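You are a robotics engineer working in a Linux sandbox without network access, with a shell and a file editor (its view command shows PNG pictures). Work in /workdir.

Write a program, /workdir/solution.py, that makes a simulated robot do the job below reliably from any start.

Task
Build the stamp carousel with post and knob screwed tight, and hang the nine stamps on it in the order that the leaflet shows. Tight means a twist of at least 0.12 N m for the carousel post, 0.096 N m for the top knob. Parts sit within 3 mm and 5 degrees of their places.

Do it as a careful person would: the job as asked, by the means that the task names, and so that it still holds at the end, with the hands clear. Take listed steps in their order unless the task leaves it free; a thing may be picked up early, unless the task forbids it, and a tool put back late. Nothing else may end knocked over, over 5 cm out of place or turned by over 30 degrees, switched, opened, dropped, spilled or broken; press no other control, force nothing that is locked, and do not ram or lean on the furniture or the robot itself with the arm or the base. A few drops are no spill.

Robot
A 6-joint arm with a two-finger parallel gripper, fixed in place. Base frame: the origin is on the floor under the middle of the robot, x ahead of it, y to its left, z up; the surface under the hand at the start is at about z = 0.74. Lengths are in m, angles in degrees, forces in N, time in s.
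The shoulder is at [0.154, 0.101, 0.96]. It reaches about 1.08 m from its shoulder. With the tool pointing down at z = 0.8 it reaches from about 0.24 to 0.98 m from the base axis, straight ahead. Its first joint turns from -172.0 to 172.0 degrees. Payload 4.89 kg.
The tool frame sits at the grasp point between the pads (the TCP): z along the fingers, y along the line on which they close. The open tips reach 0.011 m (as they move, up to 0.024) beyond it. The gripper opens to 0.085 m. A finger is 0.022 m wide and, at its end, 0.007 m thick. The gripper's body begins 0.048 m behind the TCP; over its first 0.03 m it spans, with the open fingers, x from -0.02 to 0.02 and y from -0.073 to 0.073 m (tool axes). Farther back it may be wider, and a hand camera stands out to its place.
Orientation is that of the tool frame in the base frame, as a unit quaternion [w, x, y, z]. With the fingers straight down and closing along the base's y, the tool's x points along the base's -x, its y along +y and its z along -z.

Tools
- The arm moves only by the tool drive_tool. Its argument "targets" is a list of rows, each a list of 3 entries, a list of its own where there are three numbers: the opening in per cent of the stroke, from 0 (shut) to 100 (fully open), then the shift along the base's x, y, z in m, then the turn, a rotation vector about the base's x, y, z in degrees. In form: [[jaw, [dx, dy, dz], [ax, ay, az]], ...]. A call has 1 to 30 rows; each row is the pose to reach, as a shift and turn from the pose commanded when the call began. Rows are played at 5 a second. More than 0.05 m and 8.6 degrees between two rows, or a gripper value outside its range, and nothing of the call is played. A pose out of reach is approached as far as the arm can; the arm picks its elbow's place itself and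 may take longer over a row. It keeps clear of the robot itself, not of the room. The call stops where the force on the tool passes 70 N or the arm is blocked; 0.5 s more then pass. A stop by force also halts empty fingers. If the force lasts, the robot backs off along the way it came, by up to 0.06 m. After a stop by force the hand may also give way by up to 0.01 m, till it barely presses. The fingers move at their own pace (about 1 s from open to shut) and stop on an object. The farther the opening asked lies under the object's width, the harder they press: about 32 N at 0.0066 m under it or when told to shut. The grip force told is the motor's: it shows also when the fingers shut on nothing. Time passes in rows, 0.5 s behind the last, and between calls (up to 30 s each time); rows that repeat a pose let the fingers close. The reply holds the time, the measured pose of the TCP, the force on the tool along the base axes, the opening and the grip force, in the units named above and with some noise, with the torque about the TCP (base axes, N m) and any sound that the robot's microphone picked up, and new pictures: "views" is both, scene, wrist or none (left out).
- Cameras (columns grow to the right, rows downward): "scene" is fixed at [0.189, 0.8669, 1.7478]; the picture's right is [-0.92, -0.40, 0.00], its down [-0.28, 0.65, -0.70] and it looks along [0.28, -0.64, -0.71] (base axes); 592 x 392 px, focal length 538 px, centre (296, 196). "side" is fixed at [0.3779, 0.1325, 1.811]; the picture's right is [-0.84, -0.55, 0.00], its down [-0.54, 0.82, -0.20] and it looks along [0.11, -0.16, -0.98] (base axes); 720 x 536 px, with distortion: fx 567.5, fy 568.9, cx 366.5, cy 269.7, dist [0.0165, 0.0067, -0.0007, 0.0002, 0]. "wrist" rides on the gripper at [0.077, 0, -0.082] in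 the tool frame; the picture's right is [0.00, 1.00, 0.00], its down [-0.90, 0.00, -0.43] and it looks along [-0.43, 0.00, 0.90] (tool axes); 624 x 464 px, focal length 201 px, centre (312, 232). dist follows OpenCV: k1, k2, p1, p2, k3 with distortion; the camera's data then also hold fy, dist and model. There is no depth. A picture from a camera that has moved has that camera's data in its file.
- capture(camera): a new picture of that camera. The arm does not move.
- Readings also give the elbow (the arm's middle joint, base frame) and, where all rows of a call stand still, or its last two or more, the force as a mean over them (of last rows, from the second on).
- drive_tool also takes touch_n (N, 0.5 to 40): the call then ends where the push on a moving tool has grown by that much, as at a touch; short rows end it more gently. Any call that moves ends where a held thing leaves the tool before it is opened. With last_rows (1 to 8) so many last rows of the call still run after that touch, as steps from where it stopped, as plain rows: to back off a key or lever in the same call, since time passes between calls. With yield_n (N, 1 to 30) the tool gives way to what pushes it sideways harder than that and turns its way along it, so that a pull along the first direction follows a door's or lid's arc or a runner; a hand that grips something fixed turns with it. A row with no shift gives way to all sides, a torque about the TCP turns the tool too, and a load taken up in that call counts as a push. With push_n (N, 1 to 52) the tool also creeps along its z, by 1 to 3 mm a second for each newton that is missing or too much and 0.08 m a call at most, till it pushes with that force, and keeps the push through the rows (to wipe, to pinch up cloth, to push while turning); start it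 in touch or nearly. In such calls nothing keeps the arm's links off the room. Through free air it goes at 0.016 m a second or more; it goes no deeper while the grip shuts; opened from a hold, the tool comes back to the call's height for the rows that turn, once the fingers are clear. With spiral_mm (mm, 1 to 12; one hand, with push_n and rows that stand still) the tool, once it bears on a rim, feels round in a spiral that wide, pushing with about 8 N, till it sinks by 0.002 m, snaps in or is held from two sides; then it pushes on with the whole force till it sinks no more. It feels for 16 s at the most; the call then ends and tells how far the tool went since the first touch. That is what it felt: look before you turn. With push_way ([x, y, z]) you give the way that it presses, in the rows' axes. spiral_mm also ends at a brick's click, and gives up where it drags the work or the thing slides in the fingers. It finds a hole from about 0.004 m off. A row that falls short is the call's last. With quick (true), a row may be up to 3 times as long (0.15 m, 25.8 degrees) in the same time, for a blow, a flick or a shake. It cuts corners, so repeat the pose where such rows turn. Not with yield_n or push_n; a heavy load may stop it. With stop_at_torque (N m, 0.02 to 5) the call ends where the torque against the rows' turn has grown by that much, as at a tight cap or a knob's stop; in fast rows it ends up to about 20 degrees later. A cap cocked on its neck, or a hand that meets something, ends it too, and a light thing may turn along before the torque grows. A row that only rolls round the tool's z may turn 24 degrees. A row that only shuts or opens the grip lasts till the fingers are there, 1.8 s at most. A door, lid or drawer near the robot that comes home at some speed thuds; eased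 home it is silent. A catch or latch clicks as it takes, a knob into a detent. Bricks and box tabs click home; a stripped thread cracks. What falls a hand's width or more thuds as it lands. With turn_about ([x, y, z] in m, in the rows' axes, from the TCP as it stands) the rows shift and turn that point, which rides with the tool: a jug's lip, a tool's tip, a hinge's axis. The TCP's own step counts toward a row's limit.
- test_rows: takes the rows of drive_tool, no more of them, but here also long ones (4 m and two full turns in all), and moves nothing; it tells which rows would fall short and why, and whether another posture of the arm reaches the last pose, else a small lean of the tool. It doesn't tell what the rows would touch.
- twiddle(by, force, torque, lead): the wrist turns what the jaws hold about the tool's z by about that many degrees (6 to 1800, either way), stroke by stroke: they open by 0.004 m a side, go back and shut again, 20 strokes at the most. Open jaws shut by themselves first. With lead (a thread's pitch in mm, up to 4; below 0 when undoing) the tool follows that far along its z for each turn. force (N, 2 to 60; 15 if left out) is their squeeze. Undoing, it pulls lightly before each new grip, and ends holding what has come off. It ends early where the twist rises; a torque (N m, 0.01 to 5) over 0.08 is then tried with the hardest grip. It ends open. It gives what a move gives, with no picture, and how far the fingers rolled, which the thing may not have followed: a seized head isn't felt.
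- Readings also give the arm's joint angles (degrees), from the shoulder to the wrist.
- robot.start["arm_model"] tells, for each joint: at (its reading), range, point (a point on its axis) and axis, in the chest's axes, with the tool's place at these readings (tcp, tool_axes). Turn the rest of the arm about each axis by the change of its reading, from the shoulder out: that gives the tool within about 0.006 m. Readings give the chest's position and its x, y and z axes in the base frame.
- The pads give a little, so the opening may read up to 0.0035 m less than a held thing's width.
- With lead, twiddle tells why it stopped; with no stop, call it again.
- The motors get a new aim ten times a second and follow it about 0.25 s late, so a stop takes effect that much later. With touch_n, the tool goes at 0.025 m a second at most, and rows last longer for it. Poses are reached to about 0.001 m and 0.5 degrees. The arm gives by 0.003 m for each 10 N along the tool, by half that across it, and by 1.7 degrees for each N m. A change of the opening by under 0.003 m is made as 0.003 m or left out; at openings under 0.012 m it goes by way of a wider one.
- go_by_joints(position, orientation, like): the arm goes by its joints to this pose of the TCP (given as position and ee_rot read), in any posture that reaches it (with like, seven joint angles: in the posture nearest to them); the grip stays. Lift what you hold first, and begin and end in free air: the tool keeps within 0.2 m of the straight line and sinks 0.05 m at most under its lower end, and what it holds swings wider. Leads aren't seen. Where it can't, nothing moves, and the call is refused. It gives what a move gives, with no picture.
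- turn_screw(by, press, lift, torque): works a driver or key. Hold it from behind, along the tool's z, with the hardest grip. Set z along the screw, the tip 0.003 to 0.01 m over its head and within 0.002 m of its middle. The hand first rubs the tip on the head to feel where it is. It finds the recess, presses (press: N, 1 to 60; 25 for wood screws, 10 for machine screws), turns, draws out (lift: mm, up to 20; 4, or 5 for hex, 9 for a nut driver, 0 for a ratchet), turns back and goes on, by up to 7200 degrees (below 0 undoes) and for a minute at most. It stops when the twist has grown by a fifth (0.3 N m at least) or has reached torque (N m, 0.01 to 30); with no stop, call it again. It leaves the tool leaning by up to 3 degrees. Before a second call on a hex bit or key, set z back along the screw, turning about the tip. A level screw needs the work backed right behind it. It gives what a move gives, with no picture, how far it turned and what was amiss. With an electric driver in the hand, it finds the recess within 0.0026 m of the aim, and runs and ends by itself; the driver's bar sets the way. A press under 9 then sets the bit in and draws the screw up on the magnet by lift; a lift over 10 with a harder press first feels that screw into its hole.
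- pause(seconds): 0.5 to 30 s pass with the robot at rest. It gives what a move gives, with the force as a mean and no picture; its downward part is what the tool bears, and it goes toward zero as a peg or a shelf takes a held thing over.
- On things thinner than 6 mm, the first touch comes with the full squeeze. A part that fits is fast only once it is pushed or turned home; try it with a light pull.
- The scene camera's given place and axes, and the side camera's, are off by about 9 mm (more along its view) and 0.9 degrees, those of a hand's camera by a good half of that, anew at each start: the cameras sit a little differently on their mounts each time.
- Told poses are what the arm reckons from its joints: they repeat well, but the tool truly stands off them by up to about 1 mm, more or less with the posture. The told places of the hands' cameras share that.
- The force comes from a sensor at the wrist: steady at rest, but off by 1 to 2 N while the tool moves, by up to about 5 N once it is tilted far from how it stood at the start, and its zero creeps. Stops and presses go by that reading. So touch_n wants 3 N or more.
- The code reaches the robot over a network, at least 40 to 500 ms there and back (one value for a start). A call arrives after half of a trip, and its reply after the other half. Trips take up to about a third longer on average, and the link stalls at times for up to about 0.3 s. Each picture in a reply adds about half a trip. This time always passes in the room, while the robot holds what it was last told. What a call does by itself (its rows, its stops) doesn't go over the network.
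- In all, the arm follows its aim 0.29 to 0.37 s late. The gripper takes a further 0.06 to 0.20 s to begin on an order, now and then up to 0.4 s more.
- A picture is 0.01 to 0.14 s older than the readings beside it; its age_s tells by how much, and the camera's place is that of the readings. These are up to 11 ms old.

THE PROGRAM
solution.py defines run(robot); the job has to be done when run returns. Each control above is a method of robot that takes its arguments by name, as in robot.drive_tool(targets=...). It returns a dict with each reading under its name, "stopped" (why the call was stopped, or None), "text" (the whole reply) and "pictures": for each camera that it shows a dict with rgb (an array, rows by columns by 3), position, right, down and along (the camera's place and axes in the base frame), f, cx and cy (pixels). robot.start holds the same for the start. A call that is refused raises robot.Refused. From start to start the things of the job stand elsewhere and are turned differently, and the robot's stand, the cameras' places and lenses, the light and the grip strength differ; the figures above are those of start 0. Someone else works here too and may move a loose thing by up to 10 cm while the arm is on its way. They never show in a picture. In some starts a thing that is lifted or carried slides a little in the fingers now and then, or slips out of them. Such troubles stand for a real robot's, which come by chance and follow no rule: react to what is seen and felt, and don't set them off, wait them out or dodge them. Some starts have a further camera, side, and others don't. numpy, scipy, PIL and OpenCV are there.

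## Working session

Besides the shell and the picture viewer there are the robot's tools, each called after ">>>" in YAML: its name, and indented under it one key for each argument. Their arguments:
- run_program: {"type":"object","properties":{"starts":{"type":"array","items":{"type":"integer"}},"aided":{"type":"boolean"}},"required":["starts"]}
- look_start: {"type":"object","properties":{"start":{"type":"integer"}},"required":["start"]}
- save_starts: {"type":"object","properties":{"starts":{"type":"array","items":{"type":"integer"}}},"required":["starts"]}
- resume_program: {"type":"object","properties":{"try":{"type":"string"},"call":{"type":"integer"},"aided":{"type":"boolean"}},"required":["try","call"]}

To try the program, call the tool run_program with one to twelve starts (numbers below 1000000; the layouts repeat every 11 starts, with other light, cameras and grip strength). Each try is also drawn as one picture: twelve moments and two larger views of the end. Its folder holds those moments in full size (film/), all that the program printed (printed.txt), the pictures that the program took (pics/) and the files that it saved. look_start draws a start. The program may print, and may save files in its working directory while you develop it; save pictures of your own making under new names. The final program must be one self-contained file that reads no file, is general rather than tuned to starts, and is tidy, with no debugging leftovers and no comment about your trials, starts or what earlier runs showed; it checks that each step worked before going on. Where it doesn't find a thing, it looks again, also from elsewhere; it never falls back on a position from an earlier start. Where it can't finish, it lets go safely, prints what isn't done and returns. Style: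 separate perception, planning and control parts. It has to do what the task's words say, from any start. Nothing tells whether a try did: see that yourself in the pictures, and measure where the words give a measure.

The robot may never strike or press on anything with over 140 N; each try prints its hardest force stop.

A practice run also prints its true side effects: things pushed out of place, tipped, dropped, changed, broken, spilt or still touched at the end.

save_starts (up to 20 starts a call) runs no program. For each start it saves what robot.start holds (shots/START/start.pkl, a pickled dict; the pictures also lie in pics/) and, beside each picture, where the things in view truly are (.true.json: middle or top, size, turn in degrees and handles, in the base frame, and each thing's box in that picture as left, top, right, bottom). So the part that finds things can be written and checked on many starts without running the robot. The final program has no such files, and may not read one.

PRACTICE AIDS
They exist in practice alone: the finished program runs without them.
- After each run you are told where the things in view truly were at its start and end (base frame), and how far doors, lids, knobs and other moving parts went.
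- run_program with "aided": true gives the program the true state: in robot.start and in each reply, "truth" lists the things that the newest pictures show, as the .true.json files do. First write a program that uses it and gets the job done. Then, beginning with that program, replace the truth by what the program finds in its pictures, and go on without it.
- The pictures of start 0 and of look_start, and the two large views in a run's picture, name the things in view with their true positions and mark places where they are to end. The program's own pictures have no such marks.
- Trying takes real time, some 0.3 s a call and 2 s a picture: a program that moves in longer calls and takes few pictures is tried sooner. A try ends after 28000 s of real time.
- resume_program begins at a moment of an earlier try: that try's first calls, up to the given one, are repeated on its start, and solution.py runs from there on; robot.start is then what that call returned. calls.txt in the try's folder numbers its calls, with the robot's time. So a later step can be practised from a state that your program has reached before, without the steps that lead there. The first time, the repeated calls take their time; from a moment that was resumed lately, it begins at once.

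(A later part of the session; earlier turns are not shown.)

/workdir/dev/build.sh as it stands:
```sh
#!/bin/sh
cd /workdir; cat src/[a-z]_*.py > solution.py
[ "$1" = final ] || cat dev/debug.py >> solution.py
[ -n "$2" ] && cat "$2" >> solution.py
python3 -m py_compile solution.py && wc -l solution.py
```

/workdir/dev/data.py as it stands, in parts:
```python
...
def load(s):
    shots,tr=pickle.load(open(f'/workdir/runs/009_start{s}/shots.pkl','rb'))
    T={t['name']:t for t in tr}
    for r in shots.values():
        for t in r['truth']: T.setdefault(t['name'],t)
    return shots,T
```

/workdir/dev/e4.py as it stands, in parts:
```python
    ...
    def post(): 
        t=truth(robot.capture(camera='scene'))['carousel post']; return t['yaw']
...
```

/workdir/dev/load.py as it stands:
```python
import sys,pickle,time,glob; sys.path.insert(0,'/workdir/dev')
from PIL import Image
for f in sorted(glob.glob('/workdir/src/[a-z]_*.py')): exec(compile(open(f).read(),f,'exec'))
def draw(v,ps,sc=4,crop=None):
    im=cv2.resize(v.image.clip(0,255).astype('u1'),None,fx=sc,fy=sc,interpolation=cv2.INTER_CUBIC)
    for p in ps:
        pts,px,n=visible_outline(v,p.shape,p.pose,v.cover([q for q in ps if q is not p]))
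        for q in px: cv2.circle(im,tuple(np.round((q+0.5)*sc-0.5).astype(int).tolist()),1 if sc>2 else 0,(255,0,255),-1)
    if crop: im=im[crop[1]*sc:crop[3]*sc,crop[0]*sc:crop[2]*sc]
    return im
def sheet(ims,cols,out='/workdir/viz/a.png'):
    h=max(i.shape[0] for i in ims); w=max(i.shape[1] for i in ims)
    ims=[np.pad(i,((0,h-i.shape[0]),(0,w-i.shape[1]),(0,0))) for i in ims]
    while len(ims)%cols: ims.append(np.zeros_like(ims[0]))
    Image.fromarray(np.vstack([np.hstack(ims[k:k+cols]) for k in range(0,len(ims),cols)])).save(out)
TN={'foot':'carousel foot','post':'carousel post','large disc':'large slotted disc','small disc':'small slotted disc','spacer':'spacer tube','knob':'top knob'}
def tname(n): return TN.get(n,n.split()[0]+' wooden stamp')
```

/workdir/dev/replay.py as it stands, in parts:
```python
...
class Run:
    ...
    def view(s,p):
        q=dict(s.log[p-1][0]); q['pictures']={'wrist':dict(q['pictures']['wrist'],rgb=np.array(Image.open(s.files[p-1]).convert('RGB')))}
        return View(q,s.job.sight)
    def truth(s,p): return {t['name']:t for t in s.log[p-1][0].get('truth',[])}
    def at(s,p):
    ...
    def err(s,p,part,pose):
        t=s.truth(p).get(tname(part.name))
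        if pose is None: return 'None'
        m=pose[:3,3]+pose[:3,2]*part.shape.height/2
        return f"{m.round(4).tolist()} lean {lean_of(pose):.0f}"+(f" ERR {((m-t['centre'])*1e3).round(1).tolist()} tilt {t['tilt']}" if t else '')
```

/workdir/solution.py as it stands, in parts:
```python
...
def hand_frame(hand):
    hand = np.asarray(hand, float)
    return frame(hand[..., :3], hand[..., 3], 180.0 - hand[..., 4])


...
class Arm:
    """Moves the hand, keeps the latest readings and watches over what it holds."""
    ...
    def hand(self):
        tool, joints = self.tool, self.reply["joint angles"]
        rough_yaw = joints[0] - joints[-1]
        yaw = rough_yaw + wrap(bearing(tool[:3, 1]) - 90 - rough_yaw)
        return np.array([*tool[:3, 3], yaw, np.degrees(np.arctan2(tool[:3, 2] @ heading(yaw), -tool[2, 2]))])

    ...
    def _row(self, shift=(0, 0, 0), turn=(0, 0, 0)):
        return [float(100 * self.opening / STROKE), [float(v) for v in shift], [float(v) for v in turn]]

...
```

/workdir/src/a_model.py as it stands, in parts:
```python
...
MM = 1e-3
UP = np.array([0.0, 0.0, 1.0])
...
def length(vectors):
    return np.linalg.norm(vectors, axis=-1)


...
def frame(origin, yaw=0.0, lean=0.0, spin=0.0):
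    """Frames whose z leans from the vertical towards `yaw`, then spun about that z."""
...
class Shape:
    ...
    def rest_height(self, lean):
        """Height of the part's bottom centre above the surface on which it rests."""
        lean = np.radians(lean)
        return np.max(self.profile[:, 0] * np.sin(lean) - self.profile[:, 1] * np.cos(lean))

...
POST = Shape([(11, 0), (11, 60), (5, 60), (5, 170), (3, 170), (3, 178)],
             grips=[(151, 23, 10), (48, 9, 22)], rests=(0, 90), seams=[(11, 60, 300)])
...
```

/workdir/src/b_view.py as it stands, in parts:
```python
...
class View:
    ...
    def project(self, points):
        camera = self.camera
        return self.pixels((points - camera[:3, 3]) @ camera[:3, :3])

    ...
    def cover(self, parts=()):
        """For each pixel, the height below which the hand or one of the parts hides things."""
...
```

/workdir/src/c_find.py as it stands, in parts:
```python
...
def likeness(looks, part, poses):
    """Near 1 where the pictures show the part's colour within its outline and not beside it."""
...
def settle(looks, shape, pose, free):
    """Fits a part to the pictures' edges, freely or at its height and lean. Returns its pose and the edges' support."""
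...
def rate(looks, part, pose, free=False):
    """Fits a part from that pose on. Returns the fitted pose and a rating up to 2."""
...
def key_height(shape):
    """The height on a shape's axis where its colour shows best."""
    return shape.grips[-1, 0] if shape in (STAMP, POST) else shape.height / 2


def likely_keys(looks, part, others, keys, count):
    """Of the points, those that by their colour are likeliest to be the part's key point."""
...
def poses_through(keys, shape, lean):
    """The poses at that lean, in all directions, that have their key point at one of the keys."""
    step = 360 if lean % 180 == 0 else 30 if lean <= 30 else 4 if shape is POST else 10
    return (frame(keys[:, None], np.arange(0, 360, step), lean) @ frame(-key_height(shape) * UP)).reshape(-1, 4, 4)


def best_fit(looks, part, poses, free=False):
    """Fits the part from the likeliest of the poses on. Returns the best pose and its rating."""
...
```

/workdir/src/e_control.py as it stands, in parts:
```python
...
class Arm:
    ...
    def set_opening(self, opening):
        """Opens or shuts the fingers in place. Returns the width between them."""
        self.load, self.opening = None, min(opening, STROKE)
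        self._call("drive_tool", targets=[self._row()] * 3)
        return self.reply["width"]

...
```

```bash
cd /workdir; for s in 27 29 31; do echo == $s; grep -nE "==|wrench|twiddle|turn |seated" runs/015_start$s/log.txt | cut -c1-200 | grep -vE "stamp" | head -60; done
```

```text
== 27
17:  42.9 c19 p9 == post
23:  96.9 c30 p11  seated [0.2, 0.4, -1.0] [0.646, -0.049, 0.928, -135.078, -0.723]
24: 103.7 c31 p11  wrench False [0.646, -0.049, 0.928, -179.999, -0.802]
25: 153.4 c35 p11    twiddle None [0.6469, -0.0485, 0.9196] [0.4, -0.3, 0.0] 0.0156  540.0 [] 
26: 197.7 c39 p11    twiddle None [0.6468, -0.0487, 0.9187] [1.1, -0.1, -0.1] 0.0156  540.0 [] 
27: 251.9 c43 p11    twiddle None [0.6464, -0.0484, 0.9201] [0.8, 0.2, 0.4] 0.0156 the twist at the wrist rose to the torque asked for 365.0 [] 
29: 273.4 c53 p12  wrench True [0.638, -0.05, 0.829, 9.289, 38.194]
32: 301.2 c64 p16 == large disc
46: 370.2 c93 p22  seated [0.3, -0.5, 0.1] [0.644, -0.055, 0.859, -118.58, -32.492]
47: 374.9 c96 p23  turn large disc 0 7.2 true 7
54: 410.2 c112 p26  turn large disc 1 -0.4 true 0
60: 448.7 c130 p29  turn large disc 2 -0.5 true -1
77: 551.8 c176 p37  turn large disc 3 -0.5 true -1
83: 591.1 c194 p40  turn large disc 4 -0.5 true 0
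90: 626.0 c210 p43  turn large disc 5 0.5 true 0
92: 626.0 c210 p43 == spacer
98: 659.2 c223 p45  seated [0.2, 0.1, -2.0] [0.647, -0.048, 0.915, -59.845, 0.156]
99: 663.9 c226 p46  turn large disc 5 0.5 true 0
101: 663.9 c226 p46 == small disc
107: 707.6 c243 p51  turn large disc 5 0.4 true 0
115: 722.4 c248 p53 == small disc
120: 752.8 c259 p55  seated [0.1, -0.1, 0.4] [0.646, -0.049, 0.946, 35.166, -0.179]
121: 757.5 c262 p56  turn large disc 5 0.4 true 0
122: 757.5 c262 p56  turn small disc 0 0.2 true 0
124: 757.5 c262 p56 == knob
131: 803.4 c281 p60  seated [-0.3, 0.4, 0.3] [0.647, -0.048, 0.977, -0.12, -2.635]
132: 810.1 c282 p60  wrench False [0.647, -0.049, 0.978, -45.035, -2.599]
133: 860.0 c287 p60    twiddle None [0.647, -0.0489, 0.9701] [0.9, -0.1, 0.2] 0.044  540.0 [] 
134: 905.7 c291 p60    twiddle None [0.6469, -0.0488, 0.9699] [0.6, 0.0, 0.4] 0.044  540.0 [] 
135: 949.1 c293 p60    twiddle None [0.6465, -0.0488, 0.9695] [0.5, -0.2, 0.3] 0.044  540.0 [] 
136: 993.7 c297 p60    twiddle None [0.647, -0.0491, 0.9704] [0.7, -0.4, 0.3] 0.044 the twist at the wrist rose to the torque asked for 480.0 [] 
138:1017.9 c308 p65  turn large disc 5 -5.5 true -6
139:1017.9 c308 p65  turn small disc 0 -5.9 true -6
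150:1053.3 c322 p68  turn large disc 5 -5.6 true -6
151:1053.3 c322 p68  turn small disc 1 -0.1 true 0
157:1092.9 c340 p71  turn large disc 5 -5.8 true -6
158:1092.9 c340 p71  turn small disc 2 0.0 true 0
164:1129.6 c357 p74  turn large disc 5 -5.6 true -6
165:1129.6 c357 p74  turn small disc 3 -0.0 true 0
171:1165.7 c372 p77  turn large disc 5 -5.6 true -6
172:1165.7 c372 p77  turn small disc 4 0.9 true 1
175:1189.3 c381 p81  turn large disc 5 -5.4 true -6
176:1189.3 c381 p81  turn small disc 4 0.9 true 1
== 29
17:  47.7 c19 p9 == post
23: 108.0 c32 p11  seated [-0.3, 0.7, -0.2] [0.746, 0.052, 0.926, -135.227, -0.255]
24: 115.0 c33 p11  wrench False [0.747, 0.052, 0.925, -179.885, 0.115]
25: 169.2 c39 p11    twiddle None [0.7472, 0.0522, 0.919] [-0.1, 0.1, -0.2] 0.0161  540.0 [] 
26: 215.2 c43 p11    twiddle None [0.7476, 0.0523, 0.9182] [-0.5, -0.3, 0.1] 0.0161  540.0 [] 
27: 261.5 c47 p11    twiddle None [0.7475, 0.0522, 0.92] [-0.8, -0.3, 1.2] 0.0168 it turns too hard, or the strokes slip, at about 0.14 N m 356.0 [] 
29: 285.5 c56 p12  wrench True [0.742, 0.045, 0.828, 54.462, 37.814]
32: 315.1 c67 p16 == large disc
49: 424.4 c110 p24  seated [0.3, 0.0, 1.0] [0.756, 0.053, 0.858, 8.536, -32.349]
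50: 429.7 c113 p25  turn large disc 0 0.0 true 0
67: 548.4 c159 p33  turn large disc 1 0.2 true 0
79: 619.8 c189 p39  turn large disc 2 -0.9 true -1
85: 664.7 c207 p42  turn large disc 3 -1.0 true -1
92: 705.1 c222 p45  turn large disc 4 -0.6 true -1
111: 828.5 c269 p55  turn large disc 5 -0.9 true -1
113: 828.5 c269 p55 == spacer
121: 875.9 c286 p58  seated [0.0, 0.8, 1.6] [0.748, 0.052, 0.914, -0.231, -0.803]
122: 881.3 c289 p59  turn large disc 5 -1.0 true -1
124: 881.3 c289 p59 == small disc
129: 914.4 c301 p61  seated [0.3, 0.2, 1.1] [0.75, 0.052, 0.946, 5.616, 0.011]
130: 919.8 c304 p62  turn large disc 5 -0.9 true -1
131: 919.8 c304 p62  turn small disc 0 0.3 true 0
133: 919.8 c304 p62 == knob
139: 980.2 c326 p69  turn large disc 5 -0.8 true -1
140: 980.2 c326 p69  turn small disc 0 0.3 true 0
148: 995.3 c331 p71 == knob
153:1030.7 c345 p73  seated [-0.6, -0.0, 1.0] [0.749, 0.05, 0.977, -44.817, -3.236]
154:1037.6 c346 p73  wrench False [0.749, 0.05, 0.977, -89.657, -3.405]
155:1089.8 c351 p73    twiddle None [0.7479, 0.052, 0.9685] [-0.4, -0.8, 0.9] 0.0441  540.0 [] 
156:1137.8 c355 p73    twiddle None [0.7478, 0.0517, 0.9698] [-0.4, -0.8, 0.7] 0.0441  540.0 [] 
157:1185.6 c359 p73    twiddle None [0.7477, 0.052, 0.969] [0.3, -1.0, 0.6] 0.0441  540.0 [] 
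158:1231.3 c363 p73    twiddle None [0.7478, 0.0517, 0.9692] [-0.9, -0.7, 0.5] 0.0441 the twist at the wrist rose to the torque asked for 467.0 [] 
160:1258.4 c374 p78  turn large disc 5 -7.0 true -7
161:1258.4 c374 p78  turn small disc 0 -5.7 true -6
172:1309.1 c394 p81  turn large disc 5 -6.9 true -7
173:1309.1 c394 p81  turn small disc 1 1.7 true 2
179:1354.3 c412 p84  turn large disc 5 -6.5 true -7
180:1354.3 c412 p84  turn small disc 2 2.1 true 2
197:1462.1 c453 p92  turn large disc 5 -5.9 true -7
198:1462.1 c453 p92  turn small disc 3 1.1 true 1
204:1505.6 c471 p95  turn large disc 5 -6.8 true -7
205:1505.6 c471 p95  turn small disc 4 1.5 true 1
208:1531.7 c480 p99  turn large disc 5 -6.9 true -7
209:1531.7 c480 p99  turn small disc 4 1.4 true 1
== 31
19:  88.0 c24 p11 == post
25: 118.1 c35 p13  seated [-0.5, 0.5, -0.5] [0.747, -0.048, 0.925, 0.229, -0.458]
26: 124.9 c36 p13  wrench False [0.748, -0.049, 0.925, -44.921, -0.679]
27: 173.9 c41 p13    twiddle None [0.747, -0.0484, 0.9187] [0.3, -0.6, -1.2] 0.0156  540.0 [] 
28: 218.7 c45 p13    twiddle None [0.7472, -0.0484, 0.9168] [0.1, 0.1, -1.6] 0.0156  540.0 [] 
29: 251.2 c49 p13    twiddle None [0.7472, -0.0485, 0.9194] [0.5, -0.1, -1.0] 0.016 the twist at the wrist rose to the torque asked for 297.0 [] 
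31: 274.9 c60 p14  wrench True [0.74, -0.05, 0.828, 11.73, 38.165]
34: 303.4 c71 p18 == large disc
45: 370.3 c99 p23  seated [-0.4, 0.0, 1.8] [0.743, -0.055, 0.859, -120.454, -31.835]
46: 375.2 c102 p24  turn large disc 0 4.7 true 5
52: 416.8 c121 p27  turn large disc 1 -1.0 true -1
59: 454.4 c138 p30  turn large disc 2 -1.8 true -2
67: 497.7 c154 p35  turn large disc 2 -1.6 true -2
76: 552.7 c174 p40  turn large disc 3 -1.4 true -1
82: 589.1 c190 p43  turn large disc 4 -1.4 true -1
89: 624.3 c206 p46  turn large disc 5 -0.6 true -1
91: 624.3 c206 p46 == spacer
96: 661.7 c221 p48  seated [1.0, 0.1, -0.6] [0.748, -0.049, 0.914, -60.002, -1.493]
97: 667.0 c224 p49  turn large disc 5 -0.8 true -1
99: 667.0 c224 p49 == small disc
104: 695.4 c235 p51  seated [0.1, 0.2, 1.3] [0.748, -0.05, 0.946, -60.571, -0.058]
105: 700.2 c238 p52  turn large disc 5 -1.1 true -1
106: 700.2 c238 p52  turn small disc 0 0.0 true 0
108: 700.2 c238 p52 == knob
119: 762.2 c266 p57  seated [-0.2, 0.3, 1.1] [0.749, -0.051, 0.977, -44.921, -2.83]
120: 769.0 c267 p57  wrench False [0.747, -0.052, 0.977, -89.989, -3.16]
121: 819.8 c272 p57    twiddle None [0.7468, -0.0489, 0.969] [0.3, 0.0, -0.8] 0.044  540.0 [] 
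122: 863.6 c274 p57    twiddle None [0.7473, -0.0489, 0.969] [0.1, -0.1, -0.8] 0.044  540.0 [] 
123: 911.0 c278 p57    twiddle None [0.7472, -0.0486, 0.9689] [0.5, 0.3, -0.9] 0.044  540.0 [] 
124: 956.6 c282 p57    twiddle None [0.7475, -0.0487, 0.9691] [0.3, 0.2, -0.5] 0.0428 the twist at the wrist rose to the torque asked for 477.0 [] 
126: 981.0 c293 p62  turn large disc 5 -8.0 true -8
127: 981.0 c293 p62  turn small disc 0 -7.3 true -7
149:1086.8 c335 p70  turn large disc 5 -8.1 true -8
150:1086.8 c335 p70  turn small disc 1 -0.3 true 0
156:1124.8 c352 p73  turn large disc 5 -8.0 true -8
157:1124.8 c352 p73  turn small disc 2 -0.0 true 0
163:1160.2 c367 p76  turn large disc 5 -8.4 true -8
164:1160.2 c367 p76  turn small disc 3 -0.3 true 0
171:1196.3 c382 p79  turn large disc 5 -7.9 true -8
172:1196.3 c382 p79  turn small disc 4 -1.1 true -1
175:1220.6 c391 p83  turn large disc 5 -8.0 true -8
176:1220.6 c391 p83  turn small disc 4 -1.5 true -1
```

```bash
cd /workdir; cat > dev/y1.py <<'E'
exec(open('/workdir/dev/replay.py').read())
for n in sys.argv[1:]:
    r=Run(n); last=None; print(n)
    for p in range(1,len(r.log)+1):
        t=r.truth(p); row=[(k.split()[0][:5]+k.split()[-1][:4],t[k]['yaw']) for k in ('carousel foot','carousel post','large slotted disc','spacer tube','small slotted disc','top knob') if k in t]
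        d=dict(row)
        if last is None: last={}
        ch={k:v for k,v in d.items() if last.get(k)!=v}
        last.update(d)
        if ch: print('  p',p,'t %.0f'%r.log[p-1][0]['t'],ch)
E
python3 dev/y1.py 015_start27 015_start31 015_start22 015_start32; cat runs/015_start27/*.txt | head -0; ls runs/015_start27
```

```text
015_start27
  p 1 t 3 {'caroufoot': -90.0, 'caroupost': -90.0, 'largedisc': -90.0, 'spacetube': -140.0, 'smalldisc': 46.0, 'topknob': 90.0}
  p 11 t 93 {'caroupost': -77.0}
  p 12 t 257 {'caroupost': -66.0}
  p 13 t 285 {'caroupost': -71.0}
  p 21 t 350 {'largedisc': -84.0}
  p 22 t 357 {'largedisc': -83.0}
  p 26 t 410 {'largedisc': -90.0}
  p 29 t 449 {'largedisc': -91.0}
  p 40 t 591 {'largedisc': -90.0}
  p 45 t 647 {'spacetube': -24.0}
  p 48 t 692 {'smalldisc': 55.0}
  p 55 t 747 {'smalldisc': 90.0}
  p 60 t 797 {'topknob': 89.0}
  p 61 t 998 {'caroupost': -78.0, 'largedisc': -96.0, 'spacetube': -30.0, 'smalldisc': 84.0, 'topknob': 84.0}
  p 68 t 1053 {'smalldisc': 90.0}
  p 77 t 1166 {'smalldisc': 91.0}
015_start31
  p 1 t 4 {'caroufoot': -90.0, 'caroupost': -90.0, 'largedisc': -90.0, 'spacetube': -90.0, 'smalldisc': 0.0, 'topknob': 106.0}
  p 14 t 256 {'caroupost': -80.0}
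  p 15 t 287 {'caroupost': -83.0}
  p 24 t 375 {'largedisc': -85.0}
  p 27 t 417 {'largedisc': -91.0}
  p 30 t 454 {'largedisc': -92.0}
  p 40 t 553 {'largedisc': -91.0}
  p 48 t 649 {'spacetube': 13.0}
  p 54 t 722 {'topknob': 105.0}
  p 57 t 756 {'topknob': 120.0}
  p 58 t 961 {'caroufoot': -91.0, 'caroupost': -90.0, 'largedisc': -98.0, 'spacetube': 6.0, 'smalldisc': -7.0, 'topknob': 113.0}
  p 70 t 1087 {'spacetube': 7.0, 'smalldisc': 0.0}
  p 79 t 1196 {'spacetube': 6.0, 'smalldisc': -1.0}
015_start22
  p 1 t 4 {'caroufoot': -90.0, 'caroupost': -90.0, 'largedisc': -90.0, 'spacetube': -90.0, 'smalldisc': -90.0, 'topknob': -159.0}
  p 11 t 104 {'caroupost': -89.0}
  p 12 t 269 {'caroupost': -75.0}
  p 13 t 307 {'caroupost': -90.0}
  p 24 t 413 {'largedisc': -96.0}
  p 25 t 420 {'largedisc': -95.0}
  p 27 t 445 {'largedisc': -94.0}
  p 31 t 508 {'largedisc': -89.0}
  p 34 t 549 {'largedisc': -90.0}
  p 50 t 787 {'spacetube': 73.0}
  p 56 t 879 {'topknob': -118.0}
  p 59 t 918 {'topknob': -117.0}
  p 60 t 1129 {'topknob': -118.0}
  p 72 t 1258 {'smalldisc': -91.0}
015_start32
  p 1 t 5 {'caroufoot': -90.0, 'caroupost': -90.0, 'largedisc': -90.0, 'spacetube': -90.0, 'smalldisc': -6.0, 'topknob': -79.0}
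  p 12 t 96 {'caroupost': -75.0}
  p 13 t 241 {'caroupost': -66.0}
  p 14 t 270 {'caroupost': -74.0}
  p 26 t 386 {'largedisc': -89.0}
  p 43 t 590 {'spacetube': 75.0}
  p 44 t 598 {'spacetube': 74.0}
  p 45 t 617 {'spacetube': 73.0}
  p 49 t 650 {'smalldisc': -90.0}
  p 55 t 714 {'topknob': -78.0}
  p 56 t 927 {'topknob': -76.0}
calls.txt
film
film.png
log.pkl
log.txt
pics
printed.txt
solution.py
```

```bash
cd /workdir; sed -n 44,58p runs/015_start27/calls.txt | cut -c1-330; cat runs/015_start27/printed.txt; ls runs | tail -60 | tr '\n' ' '; for f in runs/01[345]_start*/log.txt; do echo $f $(grep -E "wrench True" $f | sed 's/.*wrench True//'); done
```

```text
44 253.7 s drive_tool
45 255.7 s drive_tool
46 256.6 s drive_tool
47 260.6 s drive_tool
48 262.0 s drive_tool
49 263.4 s drive_tool
50 264.7 s drive_tool
51 268.6 s drive_tool
52 270.6 s drive_tool
53 273.4 s drive_tool
54 275.2 s drive_tool
55 277.1 s drive_tool
56 282.1 s drive_tool
57 284.5 s drive_tool
58 285.4 s drive_tool
small disc: it slipped out of the fingers.
The carousel is built and all nine stamps hang on it.
002_start1 003_start0 004_start0 005_start0 006_start0 007_start0 008_start0 009_start1 009_start10 009_start11 009_start16 009_start2 009_start3 009_start4 009_start5 009_start6 009_start7 009_start8 009_start9 010_start0 011_start0 012_start0 013_start22 013_start23 013_start24 013_start25 013_start26 013_start27 013_start28 013_start29 013_start30 013_start31 013_start32 014_start31 015_start22 015_start25 015_start26 015_start27 015_start28 015_start29 015_start30 015_start31 015_start32 runs/013_start22/log.txt
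runs/013_start23/log.txt
runs/013_start24/log.txt
runs/013_start25/log.txt
runs/013_start26/log.txt
runs/013_start27/log.txt
runs/013_start28/log.txt
runs/013_start29/log.txt
runs/013_start30/log.txt
runs/013_start31/log.txt
runs/013_start32/log.txt
runs/015_start22/log.txt [0.588, 0.002, 0.828, -3.078, 38.061]
runs/015_start25/log.txt [0.739, -0.05, 0.829, 6.423, 37.906]
runs/015_start26/log.txt [0.639, 0.051, 0.829, 2.937, 37.96]
runs/015_start27/log.txt [0.638, -0.05, 0.829, 9.289, 38.194]
runs/015_start28/log.txt [0.738, -0.049, 0.829, 4.857, 37.959]
runs/015_start29/log.txt [0.742, 0.045, 0.828, 54.462, 37.814]
runs/015_start30/log.txt
runs/015_start31/log.txt [0.74, -0.05, 0.828, 11.73, 38.165]
runs/015_start32/log.txt [0.79, -0.099, 0.828, 6.416, 38.102]
```

```bash
cd /workdir; cat > dev/y2.py <<'E'
exec(open('/workdir/dev/replay.py').read())
import re
for d in sorted(glob.glob('runs/01[0-5]_start*')):
    try: log,*_=pickle.load(open(d+'/log.pkl','rb'))
    except Exception as e: continue
    seq=[];ks=[];fs=[]
    for q,*_ in log:
        t={x['name']:x for x in q.get('truth',[])}
        if 'carousel post' in t:
            y=t['carousel post']['yaw']
            if not seq or seq[-1]!=y: seq.append(y)
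        if 'top knob' in t:
            y=t['top knob']['yaw']
            if not ks or ks[-1]!=y: ks.append(y)
        if 'carousel foot' in t:
            y=t['carousel foot']['yaw']
            if not fs or fs[-1]!=y: fs.append(y)
    print(d,seq,'knob',ks[-3:],'foot',fs)
E
python3 dev/y2.py
```

```text
runs/011_start0 [-90.0, -91.0] knob [-159.0] foot [-90.0]
runs/012_start0 [-90.0, -91.0, -75.0, -91.0] knob [-159.0, -177.0, -162.0] foot [-90.0]
runs/013_start22 [-90.0, -75.0, -63.0, -78.0] knob [-159.0, -145.0, 153.0] foot [-90.0, -92.0]
runs/013_start23 [-90.0, -75.0, -65.0, -75.0] knob [116.0, 117.0] foot [-90.0]
runs/013_start24 [-90.0, -89.0, -74.0, -90.0, -89.0, -90.0] knob [154.0, -131.0] foot [-90.0]
runs/013_start25 [-90.0, -75.0, -66.0, -65.0, 128.0, 116.0] knob [14.0] foot [-90.0, -93.0, -92.0, 101.0]
runs/013_start26 [-90.0, -89.0, -90.0, -74.0, -87.0] knob [63.0, 48.0, 63.0] foot [-90.0]
runs/013_start27 [-90.0, -125.0] knob [90.0] foot [-90.0]
runs/013_start28 [-90.0, -76.0, -62.0, -74.0] knob [-145.0] foot [-90.0]
runs/013_start29 [-90.0, -99.0, -87.0, -99.0] knob [-21.0, -9.0, -10.0] foot [-90.0]
runs/013_start30 [-90.0, -81.0, -90.0] knob [106.0] foot [-90.0]
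runs/013_start31 [-90.0, -78.0, -89.0] knob [106.0] foot [-90.0]
runs/013_start32 [-90.0, -80.0] knob [-79.0] foot [-90.0]
runs/015_start22 [-90.0, -89.0, -75.0, -90.0] knob [-118.0, -117.0, -118.0] foot [-90.0]
runs/015_start25 [-90.0, -89.0, -79.0, -88.0, -87.0, -91.0] knob [14.0, 13.0, 9.0] foot [-90.0]
runs/015_start26 [-90.0, -75.0, -63.0, -75.0] knob [66.0, 64.0, 49.0] foot [-90.0]
runs/015_start27 [-90.0, -77.0, -66.0, -71.0, -78.0] knob [90.0, 89.0, 84.0] foot [-90.0]
runs/015_start28 [-90.0, -76.0, -62.0, -72.0, -75.0] knob [-145.0, -144.0, -146.0] foot [-90.0]
runs/015_start29 [-90.0, -75.0, -64.0, -69.0, -76.0] knob [84.0, 96.0, 92.0] foot [-90.0]
runs/015_start30 [-90.0] knob [106.0] foot [-90.0]
runs/015_start31 [-90.0, -80.0, -83.0, -90.0] knob [105.0, 120.0, 113.0] foot [-90.0, -91.0]
runs/015_start32 [-90.0, -75.0, -66.0, -74.0] knob [-79.0, -78.0, -76.0] foot [-90.0]
```

```bash
cd /workdir; sed -n 50,64p runs/015_start31/calls.txt; cat > dev/x2.py <<'E'

def run(robot):
    arm=Arm(robot,None); _S['job']=type('J',(),{'arm':arm})
    arm.opening=0.0
    ax=np.array([0.747,-0.048,0.8])
    h=arm.hand; t=hand_frame(h); point=h[:3]+0.012*t[:3,2]
    def show(tag):
        r=arm.reply; F=np.array(r['ft_force']); T=np.array(r['wrist_torque']); lever=arm.hand[:3]-point
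        print(tag,'yaw %.2f'%arm.hand[3],F,T,'Tz axis %.3f'%(T[2]+np.cross(lever,F)[2]),r['width'],(r['stopped'] or '')[:30])
    show('start')
    arm.reply=robot.pause(seconds=0.6); show('pause')
    for i in range(9):
        rows=[arm._row(turn=(0,0,-a)) for a in (0.7,1.4,2,2,2)]
        arm.reply=robot.drive_tool(targets=rows,turn_about=((point-arm.hand[:3])*[1,1,0]).tolist()); show(i)
        arm.reply=robot.capture(camera='wrist'); print('    ',[(x['name'][-4:],x['yaw']) for x in arm.reply.get('truth',[]) if 'carousel' in x['name']])
E
sh dev/build.sh final dev/x2.py; sed -i 's/; _S\[.job.\]=type(.J.,(),{.arm.:arm})//' solution.py; tail -16 solution.py | head -4
```

```text
50 252.9 s drive_tool
51 254.9 s drive_tool
52 255.9 s drive_tool
53 261.1 s drive_tool
54 262.5 s drive_tool
55 263.9 s drive_tool
56 265.3 s drive_tool
57 266.7 s drive_tool
58 270.7 s drive_tool
59 272.7 s drive_tool
60 274.9 s drive_tool
61 276.7 s drive_tool
62 278.8 s drive_tool
63 283.8 s drive_tool
64 286.2 s drive_tool
1993 solution.py
    print(f"Not done: {', '.join(left)}." if left else "The carousel is built and all nine stamps hang on it.")

def run(robot):
    arm=Arm(robot,None)
```

>>> resume_program:
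  try: "015_start31"
  call: 59
  aided: true

```text
start 31: the program crashed; ended at 276 s after 3 calls; force stops 0; side effects: rack post is still touched; picture: runs/016_start31/film.png
truly, at the start (base frame, m): spacer tube middle [0.862, 0.042, 0.781], turned -90.0 degrees; large slotted disc middle [0.783, 0.152, 0.756], turned -90.0 degrees; red wooden stamp middle [0.632, -0.084, 0.78], turned -39.0 degrees; orange wooden stamp middle [0.638, 0.042, 0.78], turned -41.0 degrees; yellow wooden stamp middle [0.679, -0.337, 0.78], turned -101.0 degrees; green wooden stamp middle [0.627, 0.247, 0.78], turned -90.0 degrees; blue wooden stamp middle [0.871, -0.008, 0.78], turned -2.0 degrees; small slotted disc middle [0.834, -0.259, 0.756], turned 0.0 degrees; pink wooden stamp middle [0.612, 0.142, 0.78], turned 169.0 degrees; purple wooden stamp middle [0.69, -0.243, 0.78], turned -85.0 degrees; teal wooden stamp middle [0.588, 0.093, 0.78], turned 83.0 degrees; white wooden stamp middle [0.67, 0.345, 0.753], turned 3.0 degrees; carousel post middle [0.842, -0.163, 0.835], turned -90.0 degrees; top knob middle [0.889, -0.384, 0.759], turned 106.0 degrees; carousel foot middle [0.747, -0.048, 0.761], turned -90.0 degrees; green work board middle [0.737, -0.048, 0.748], turned -90.0 degrees
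truly, at the end (base frame, m): spacer tube middle [0.862, 0.042, 0.781], turned -90.0 degrees; large slotted disc middle [0.783, 0.152, 0.756], turned -90.0 degrees; red wooden stamp middle [0.632, -0.084, 0.78], turned -39.0 degrees; orange wooden stamp middle [0.638, 0.042, 0.78], turned -41.0 degrees; yellow wooden stamp middle [0.679, -0.337, 0.78], turned -101.0 degrees; green wooden stamp middle [0.627, 0.247, 0.78], turned -90.0 degrees; blue wooden stamp middle [0.871, -0.008, 0.78], turned -2.0 degrees; small slotted disc middle [0.834, -0.259, 0.756], turned 0.0 degrees; pink wooden stamp middle [0.612, 0.142, 0.78], turned 169.0 degrees; purple wooden stamp middle [0.69, -0.243, 0.78], turned -85.0 degrees; teal wooden stamp middle [0.588, 0.093, 0.78], turned 83.0 degrees; white wooden stamp middle [0.67, 0.345, 0.753], turned 3.0 degrees; carousel post middle [0.747, -0.048, 0.857], turned -81.0 degrees; top knob middle [0.889, -0.384, 0.759], turned 106.0 degrees; carousel foot middle [0.747, -0.048, 0.761], turned -90.0 degrees; green work board middle [0.737, -0.048, 0.748], turned -90.0 degrees
start yaw 14.91 [-0.1  0.4 -0.2] [0.15 0.05 0.18] Tz axis 0.177 0.022 
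pause yaw 14.91 [-0.3  0.2 -0.2] [0.17 0.01 0.18] Tz axis 0.178 0.022 
0 yaw 13.19 [ 0.4 -1.2 -0.3] [0.08 0.06 0.29] Tz axis 0.299 0.022 
     [('post', -81.0), ('foot', -90.0)]
Traceback (most recent call last):
  File "solution.py", line 1992, in run
    arm.reply=robot.drive_tool(targets=rows,turn_about=((point-arm.hand[:3])*[1,1,0]).tolist()); show(i)
                                                               ^^^^^^^^
  File "solution.py", line 1345, in hand
    tool, joints = self.tool, self.reply["joint angles"]
                   ^^^^^^^^^
  File "solution.py", line 1341, in tool
    return tool_frame(self.reply)
  File "solution.py", line 426, in tool_frame
    w, x, y, z = reply["ee_rot"]
                 ~~~~~^^^^^^^^^^
KeyError: 'ee_rot'
```

```bash
cd /workdir; sed -i "s/arm.reply=robot.capture(camera='wrist'); print('    ',\[(x\['name'\]\[-4:\],x\['yaw'\]) for x in arm.reply.get/c=robot.capture(camera='wrist'); print('    ',[(x['name'][-4:],x['yaw']) for x in c.get/; s/; _S\[.job.\]=type(.J.,(),{.arm.:arm})//" dev/x2.py; cat >> dev/x2.py <<'E'
    arm.set_opening(0.04); show('open'); arm.reply=robot.pause(seconds=0.6); show('pause')
E
sh dev/build.sh final dev/x2.py
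```

```text
1994 solution.py
```

>>> resume_program:
  try: "015_start31"
  call: 59
  aided: true

```text
start 31: the program ran to its end; ended at 295 s after 21 calls; force stops 0; side effects: none; picture: runs/017_start31/film.png
truly, at the start (base frame, m): spacer tube middle [0.862, 0.042, 0.781], turned -90.0 degrees; large slotted disc middle [0.783, 0.152, 0.756], turned -90.0 degrees; red wooden stamp middle [0.632, -0.084, 0.78], turned -39.0 degrees; orange wooden stamp middle [0.638, 0.042, 0.78], turned -41.0 degrees; yellow wooden stamp middle [0.679, -0.337, 0.78], turned -101.0 degrees; green wooden stamp middle [0.627, 0.247, 0.78], turned -90.0 degrees; blue wooden stamp middle [0.871, -0.008, 0.78], turned -2.0 degrees; small slotted disc middle [0.834, -0.259, 0.756], turned 0.0 degrees; pink wooden stamp middle [0.612, 0.142, 0.78], turned 169.0 degrees; purple wooden stamp middle [0.69, -0.243, 0.78], turned -85.0 degrees; teal wooden stamp middle [0.588, 0.093, 0.78], turned 83.0 degrees; white wooden stamp middle [0.67, 0.345, 0.753], turned 3.0 degrees; carousel post middle [0.842, -0.163, 0.835], turned -90.0 degrees; top knob middle [0.889, -0.384, 0.759], turned 106.0 degrees; carousel foot middle [0.747, -0.048, 0.761], turned -90.0 degrees; green work board middle [0.737, -0.048, 0.748], turned -90.0 degrees
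truly, at the end (base frame, m): spacer tube middle [0.862, 0.042, 0.781], turned -90.0 degrees; large slotted disc middle [0.783, 0.152, 0.756], turned -90.0 degrees; red wooden stamp middle [0.632, -0.084, 0.78], turned -39.0 degrees; orange wooden stamp middle [0.638, 0.042, 0.78], turned -41.0 degrees; yellow wooden stamp middle [0.679, -0.337, 0.78], turned -101.0 degrees; green wooden stamp middle [0.627, 0.247, 0.78], turned -90.0 degrees; blue wooden stamp middle [0.871, -0.008, 0.78], turned -2.0 degrees; small slotted disc middle [0.834, -0.259, 0.756], turned 0.0 degrees; pink wooden stamp middle [0.612, 0.142, 0.78], turned 169.0 degrees; purple wooden stamp middle [0.69, -0.243, 0.78], turned -85.0 degrees; teal wooden stamp middle [0.588, 0.093, 0.78], turned 83.0 degrees; white wooden stamp middle [0.67, 0.345, 0.753], turned 3.0 degrees; carousel post middle [0.747, -0.048, 0.857], turned -90.0 degrees; top knob middle [0.889, -0.384, 0.759], turned 106.0 degrees; carousel foot middle [0.747, -0.048, 0.761], turned -91.0 degrees; green work board middle [0.737, -0.048, 0.748], turned -90.0 degrees
start yaw 14.91 [-0.1  0.4 -0.2] [0.15 0.05 0.18] Tz axis 0.177 0.022 
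pause yaw 14.91 [-0.3  0.2 -0.2] [0.17 0.01 0.18] Tz axis 0.178 0.022 
0 yaw 13.19 [ 0.4 -1.2 -0.3] [0.08 0.06 0.29] Tz axis 0.299 0.022 
     [('post', -81.0), ('foot', -90.0)]
1 yaw 11.57 [-0.9  0.1 -0.2] [0.15 0.09 0.4 ] Tz axis 0.398 0.022 
     [('post', -83.0), ('foot', -90.0)]
2 yaw 9.40 [ 1.1 -0.9  0.1] [0.1  0.16 0.33] Tz axis 0.338 0.022 
     [('post', -85.0), ('foot', -90.0)]
3 yaw 7.33 [ 1.  -1.5 -0.6] [0.13 0.06 0.35] Tz axis 0.362 0.022 
     [('post', -87.0), ('foot', -90.0)]
4 yaw 5.51 [ 1.4 -1.4 -0.6] [0.09 0.13 0.32] Tz axis 0.331 0.022 
     [('post', -89.0), ('foot', -91.0)]
5 yaw 3.77 [ 1.3 -2.3  0.1] [0.16 0.11 0.6 ] Tz axis 0.617 0.022 
     [('post', -90.0), ('foot', -91.0)]
6 yaw 1.70 [ 1.5 -2.  -0.1] [0.13 0.12 0.54] Tz axis 0.554 0.022 
     [('post', -90.0), ('foot', -91.0)]
7 yaw -0.36 [ 1.5 -1.6  0.2] [0.12 0.1  0.48] Tz axis 0.491 0.022 
     [('post', -90.0), ('foot', -91.0)]
8 yaw -2.43 [ 0.9 -0.7  0.4] [0.1  0.14 0.4 ] Tz axis 0.405 0.022 
     [('post', -90.0), ('foot', -91.0)]
open yaw -3.01 [ 1.8 -1.3  0.3] [0.17 0.21 0.14] Tz axis 0.149 0.0396 
pause yaw -3.01 [ 1.6 -1.4  0.1] [0.16 0.18 0.14] Tz axis 0.150 0.0396
```

```bash
cd /workdir; sh dev/build.sh; cat > dev/y3.py <<'E'
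exec(open('/workdir/dev/replay.py').read())
r=Run('015_start30'); j=r.at(11); post=j.post
views=[r.view(p) for p in range(2,11)]
others=j.scene.others(post)
looks=[(v,v.cover(others)) for v in views]
true=frame([0.843,-0.1625,0.7465])
print('true lik',likeness(looks,post,true[None]), rate(looks,post,true)[1], r.err(10,post,rate(looks,post,true)[0]))
for v,c in looks: print('  ',likeness([(v,c)],post,true[None]).round(2), settle([(v,c)],POST,true,False)[1].round(2), length(v.eye-true[:3,3]).round(2))
print('false',likeness(looks,post,post.pose[None]), rate(looks,post,post.pose)[1])
places=r.bench.places(4*MM)
for lean in (0,):
    shape=POST
    lift = shape.rest_height(lean) + key_height(shape) * np.cos(np.radians(lean))
    keys = likely_keys(looks, post, others, places + lift * UP, 3000)
    print(len(keys), length(keys[:,:2]-true[:2,3]).min())
    ps=poses_through(keys,shape,lean); L=likeness(looks,post,ps); o=np.argsort(-L)[:8]; print(ps[o,:3,3].round(3),L[o].round(2))
    print(best_fit(looks,post,ps))
ims=[]
for v in views[:6]:
    c=v.project(true[:3,3]+0.09*UP).astype(int); h=104; c=np.clip(c,[h,h],[624-h,464-h])
    ims.append(draw(v,[post],2,(c[0]-h,c[1]-h,c[0]+h,c[1]+h)))
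sheet(ims,3)
E
python3 dev/y3.py; grep -h "find post" runs/01[35]_start*/log.txt | cut -c1-150
```

```text
2047 solution.py
true lik [0.71032956] 1.5304099861501248 [0.8432, -0.1624, 0.8355] lean 0 ERR [1.2, 0.6, 0.5] tilt 0
   [0.67] 0.81 0.46
   [0.42] 0.91 0.42
   [0.62] 0.85 0.35
   [0.57] 0.8 0.54
   [0.45] 0.72 0.42
   [0.57] 0.76 0.32
   [0.64] 0.79 0.36
   [0.73] 0.88 0.38
   [0.68] 0.87 0.35
false [0.83729807] 1.152891079754502
3000 0.001976226395791314
[[ 0.712 -0.713  0.74 ]
 [ 0.712 -0.721  0.74 ]
 [ 0.712 -0.717  0.74 ]
 [ 0.708 -0.665  0.74 ]
 [ 0.712 -0.725  0.74 ]
 [ 0.712 -0.729  0.74 ]
 [ 0.712 -0.737  0.74 ]
 [ 0.712 -0.733  0.74 ]] [0.74 0.74 0.74 0.72 0.71 0.71 0.71 0.71]
(array([[ 9.99999983e-01,  1.83941977e-04,  0.00000000e+00,
         7.10675602e-01],
       [-1.83941977e-04,  9.99999983e-01,  0.00000000e+00,
        -7.31386060e-01],
       [ 0.00000000e+00,  0.00000000e+00,  1.00000000e+00,
         7.40467442e-01],
       [ 0.00000000e+00,  0.00000000e+00,  0.00000000e+00,
         1.00000000e+00]]), np.float64(0.9456439133663569))
  44.0 c18 p9  find post 9 1.69 [0.6914, -0.1141, 0.8347] lean 0.0 ERR [-0.6, -1.1, -0.3] tilt 0 yaw -90.0
  40.9 c18 p9  find post 9 1.58 [0.7928, -0.2123, 0.835] lean 0.0 ERR [0.8, 0.7, 0.0] tilt 0 yaw -90.0
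  41.5 c18 p9  find post 9 1.59 [0.7427, -0.2134, 0.8349] lean 0.0 ERR [0.7, -0.4, -0.1] tilt 0 yaw -90.0
  43.0 c20 p10  find post 9 1.69 [0.8421, -0.1651, 0.835] lean 0.0 ERR [0.1, -2.1, 0.0] tilt 0 yaw -90.0
 228.5 c45 p16  find post 2 1.38 [0.749, -0.0474, 0.835] lean 0.0 ERR [0.0, -1.4, -22.0] tilt 0 yaw -66.0
  36.9 c18 p9  find post 9 1.76 [0.7415, -0.0631, 0.8349] lean 0.0 ERR [-0.5, -0.1, -0.1] tilt 0 yaw -90.0
  37.1 c18 p9  find post 9 1.60 [0.7412, -0.164, 0.8353] lean 0.0 ERR [-0.8, -1.0, 0.3] tilt 0 yaw -90.0
  96.2 c32 p12  find post 2 0.90 None true [0.669, -0.101, 0.767] 83
 110.2 c37 p14  find post 4 0.79 None true [0.669, -0.101, 0.767] 83
 133.4 c46 p18  find post 8 0.90 None true [0.669, -0.101, 0.767] 83
 147.9 c50 p20  find post 2 0.86 None true [0.669, -0.101, 0.767] 83
 162.2 c55 p22  find post 4 0.79 None true [0.669, -0.101, 0.767] 83
 185.4 c64 p26  find post 8 0.94 None true [0.669, -0.101, 0.767] 83
 200.1 c68 p28  find post 2 0.89 None true [0.669, -0.101, 0.767] 83
 214.6 c73 p30  find post 4 0.76 None true [0.669, -0.101, 0.767] 83
 237.7 c82 p34  find post 8 0.92 None true [0.669, -0.101, 0.767] 83
 252.6 c86 p36  find post 2 0.83 None true [0.669, -0.101, 0.767] 83
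 266.9 c91 p38  find post 4 0.72 None true [0.669, -0.101, 0.767] 83
 290.4 c100 p42  find post 8 0.90 None true [0.669, -0.101, 0.767] 83
 305.6 c104 p44  find post 2 0.96 None true [0.669, -0.101, 0.767] 83
 319.3 c109 p46  find post 4 0.69 None true [0.669, -0.101, 0.767] 83
 342.6 c118 p50  find post 8 1.03 None true [0.669, -0.101, 0.767] 83
 357.4 c122 p52  find post 2 0.83 None true [0.669, -0.101, 0.767] 83
 371.7 c127 p54  find post 4 0.84 None true [0.669, -0.101, 0.767] 83
 394.9 c136 p58  find post 8 0.97 None true [0.669, -0.101, 0.767] 83
 410.2 c140 p60  find post 2 0.93 None true [0.669, -0.101, 0.767] 83
 423.9 c145 p62  find post 4 0.82 None true [0.669, -0.101, 0.767] 83
 447.5 c154 p66  find post 8 0.97 None true [0.669, -0.101, 0.767] 83
 462.6 c158 p68  find post 2 1.02 None true [0.669, -0.101, 0.767] 83
 476.6 c163 p70  find post 4 0.85 None true [0.669, -0.101, 0.767] 83
 499.2 c172 p74  find post 8 1.02 None true [0.669, -0.101, 0.767] 83
 514.0 c176 p76  find post 2 0.84 None true [0.669, -0.101, 0.767] 83
 528.2 c181 p78  find post 4 0.86 None true [0.669, -0.101, 0.767] 83
 551.5 c190 p82  find post 8 1.00 None true [0.669, -0.101, 0.767] 83
 564.9 c194 p84  find post 2 0.85 None true [0.669, -0.101, 0.767] 83
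 578.8 c199 p86  find post 4 1.13 [0.7679, -0.5543, 0.7487] lean 93.2 ERR [98.9, -453.3, -18.3] tilt 83 yaw -125.0
  43.5 c20 p10  find post 9 1.69 [0.8412, -0.1627, 0.835] lean 0.0 ERR [-0.8, 0.3, -0.0] tilt 0 yaw -90.0
  42.0 c18 p9  find post 9 1.68 [0.8427, -0.0641, 0.835] lean 0.0 ERR [0.7, -1.1, -0.0] tilt 0 yaw -90.0
 153.3 c53 p18  find post 2 1.41 [0.6784, 0.2037, 0.835] lean 0.0 ERR [0.4, -1.3, -0.0] tilt 0 yaw -99.0
  43.3 c20 p10  find post 9 1.54 [0.8431, -0.1623, 0.8356] lean 0.0 ERR [1.1, 0.7, 0.6] tilt 0 yaw -90.0
  38.4 c18 p9  find post 9 1.55 [0.8425, -0.1642, 0.835] lean 0.0 ERR [0.5, -1.2, -0.0] tilt 0 yaw -90.0
  40.2 c20 p10  find post 9 1.47 [0.8924, -0.2131, 0.8344] lean 0.0 ERR [0.4, -0.1, -0.6] tilt 0 yaw -90.0
  49.8 c19 p9  find post 9 1.71 [0.6912, -0.1141, 0.8348] lean 0.0 ERR [-0.8, -1.1, -0.2] tilt 0 yaw -90.0
  49.1 c21 p10  find post 9 1.71 [0.8422, -0.1649, 0.8352] lean 0.0 ERR [0.2, -1.9, 0.2] tilt 0 yaw -90.0
  42.8 c19 p9  find post 9 1.76 [0.7414, -0.0631, 0.8353] lean 0.0 ERR [-0.6, -0.1, 0.3] tilt 0 yaw -90.0
  42.9 c19 p9  find post 9 1.64 [0.741, -0.1639, 0.8354] lean 0.0 ERR [-1.0, -0.9, 0.4] tilt 0 yaw -90.0
  49.3 c21 p10  find post 9 1.71 [0.841, -0.1627, 0.8354] lean 0.0 ERR [-1.0, 0.3, 0.4] tilt 0 yaw -90.0
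  47.7 c19 p9  find post 9 1.68 [0.8427, -0.0642, 0.8347] lean 0.0 ERR [0.7, -1.2, -0.3] tilt 0 yaw -90.0
  49.2 c21 p10  find post 9 1.11 [0.8576, -0.5548, 0.7451] lean 93.3 ERR [15.6, -391.8, -89.9] tilt 0 yaw -90.0
  44.2 c19 p9  find post 9 1.54 [0.8423, -0.1644, 0.8347] lean 0.0 ERR [0.3, -1.4, -0.3] tilt 0 yaw -90.0
  46.3 c21 p10  find post 9 1.49 [0.8923, -0.2129, 0.8345] lean 0.0 ERR [0.3, 0.1, -0.5] tilt 0 yaw -90.0
```

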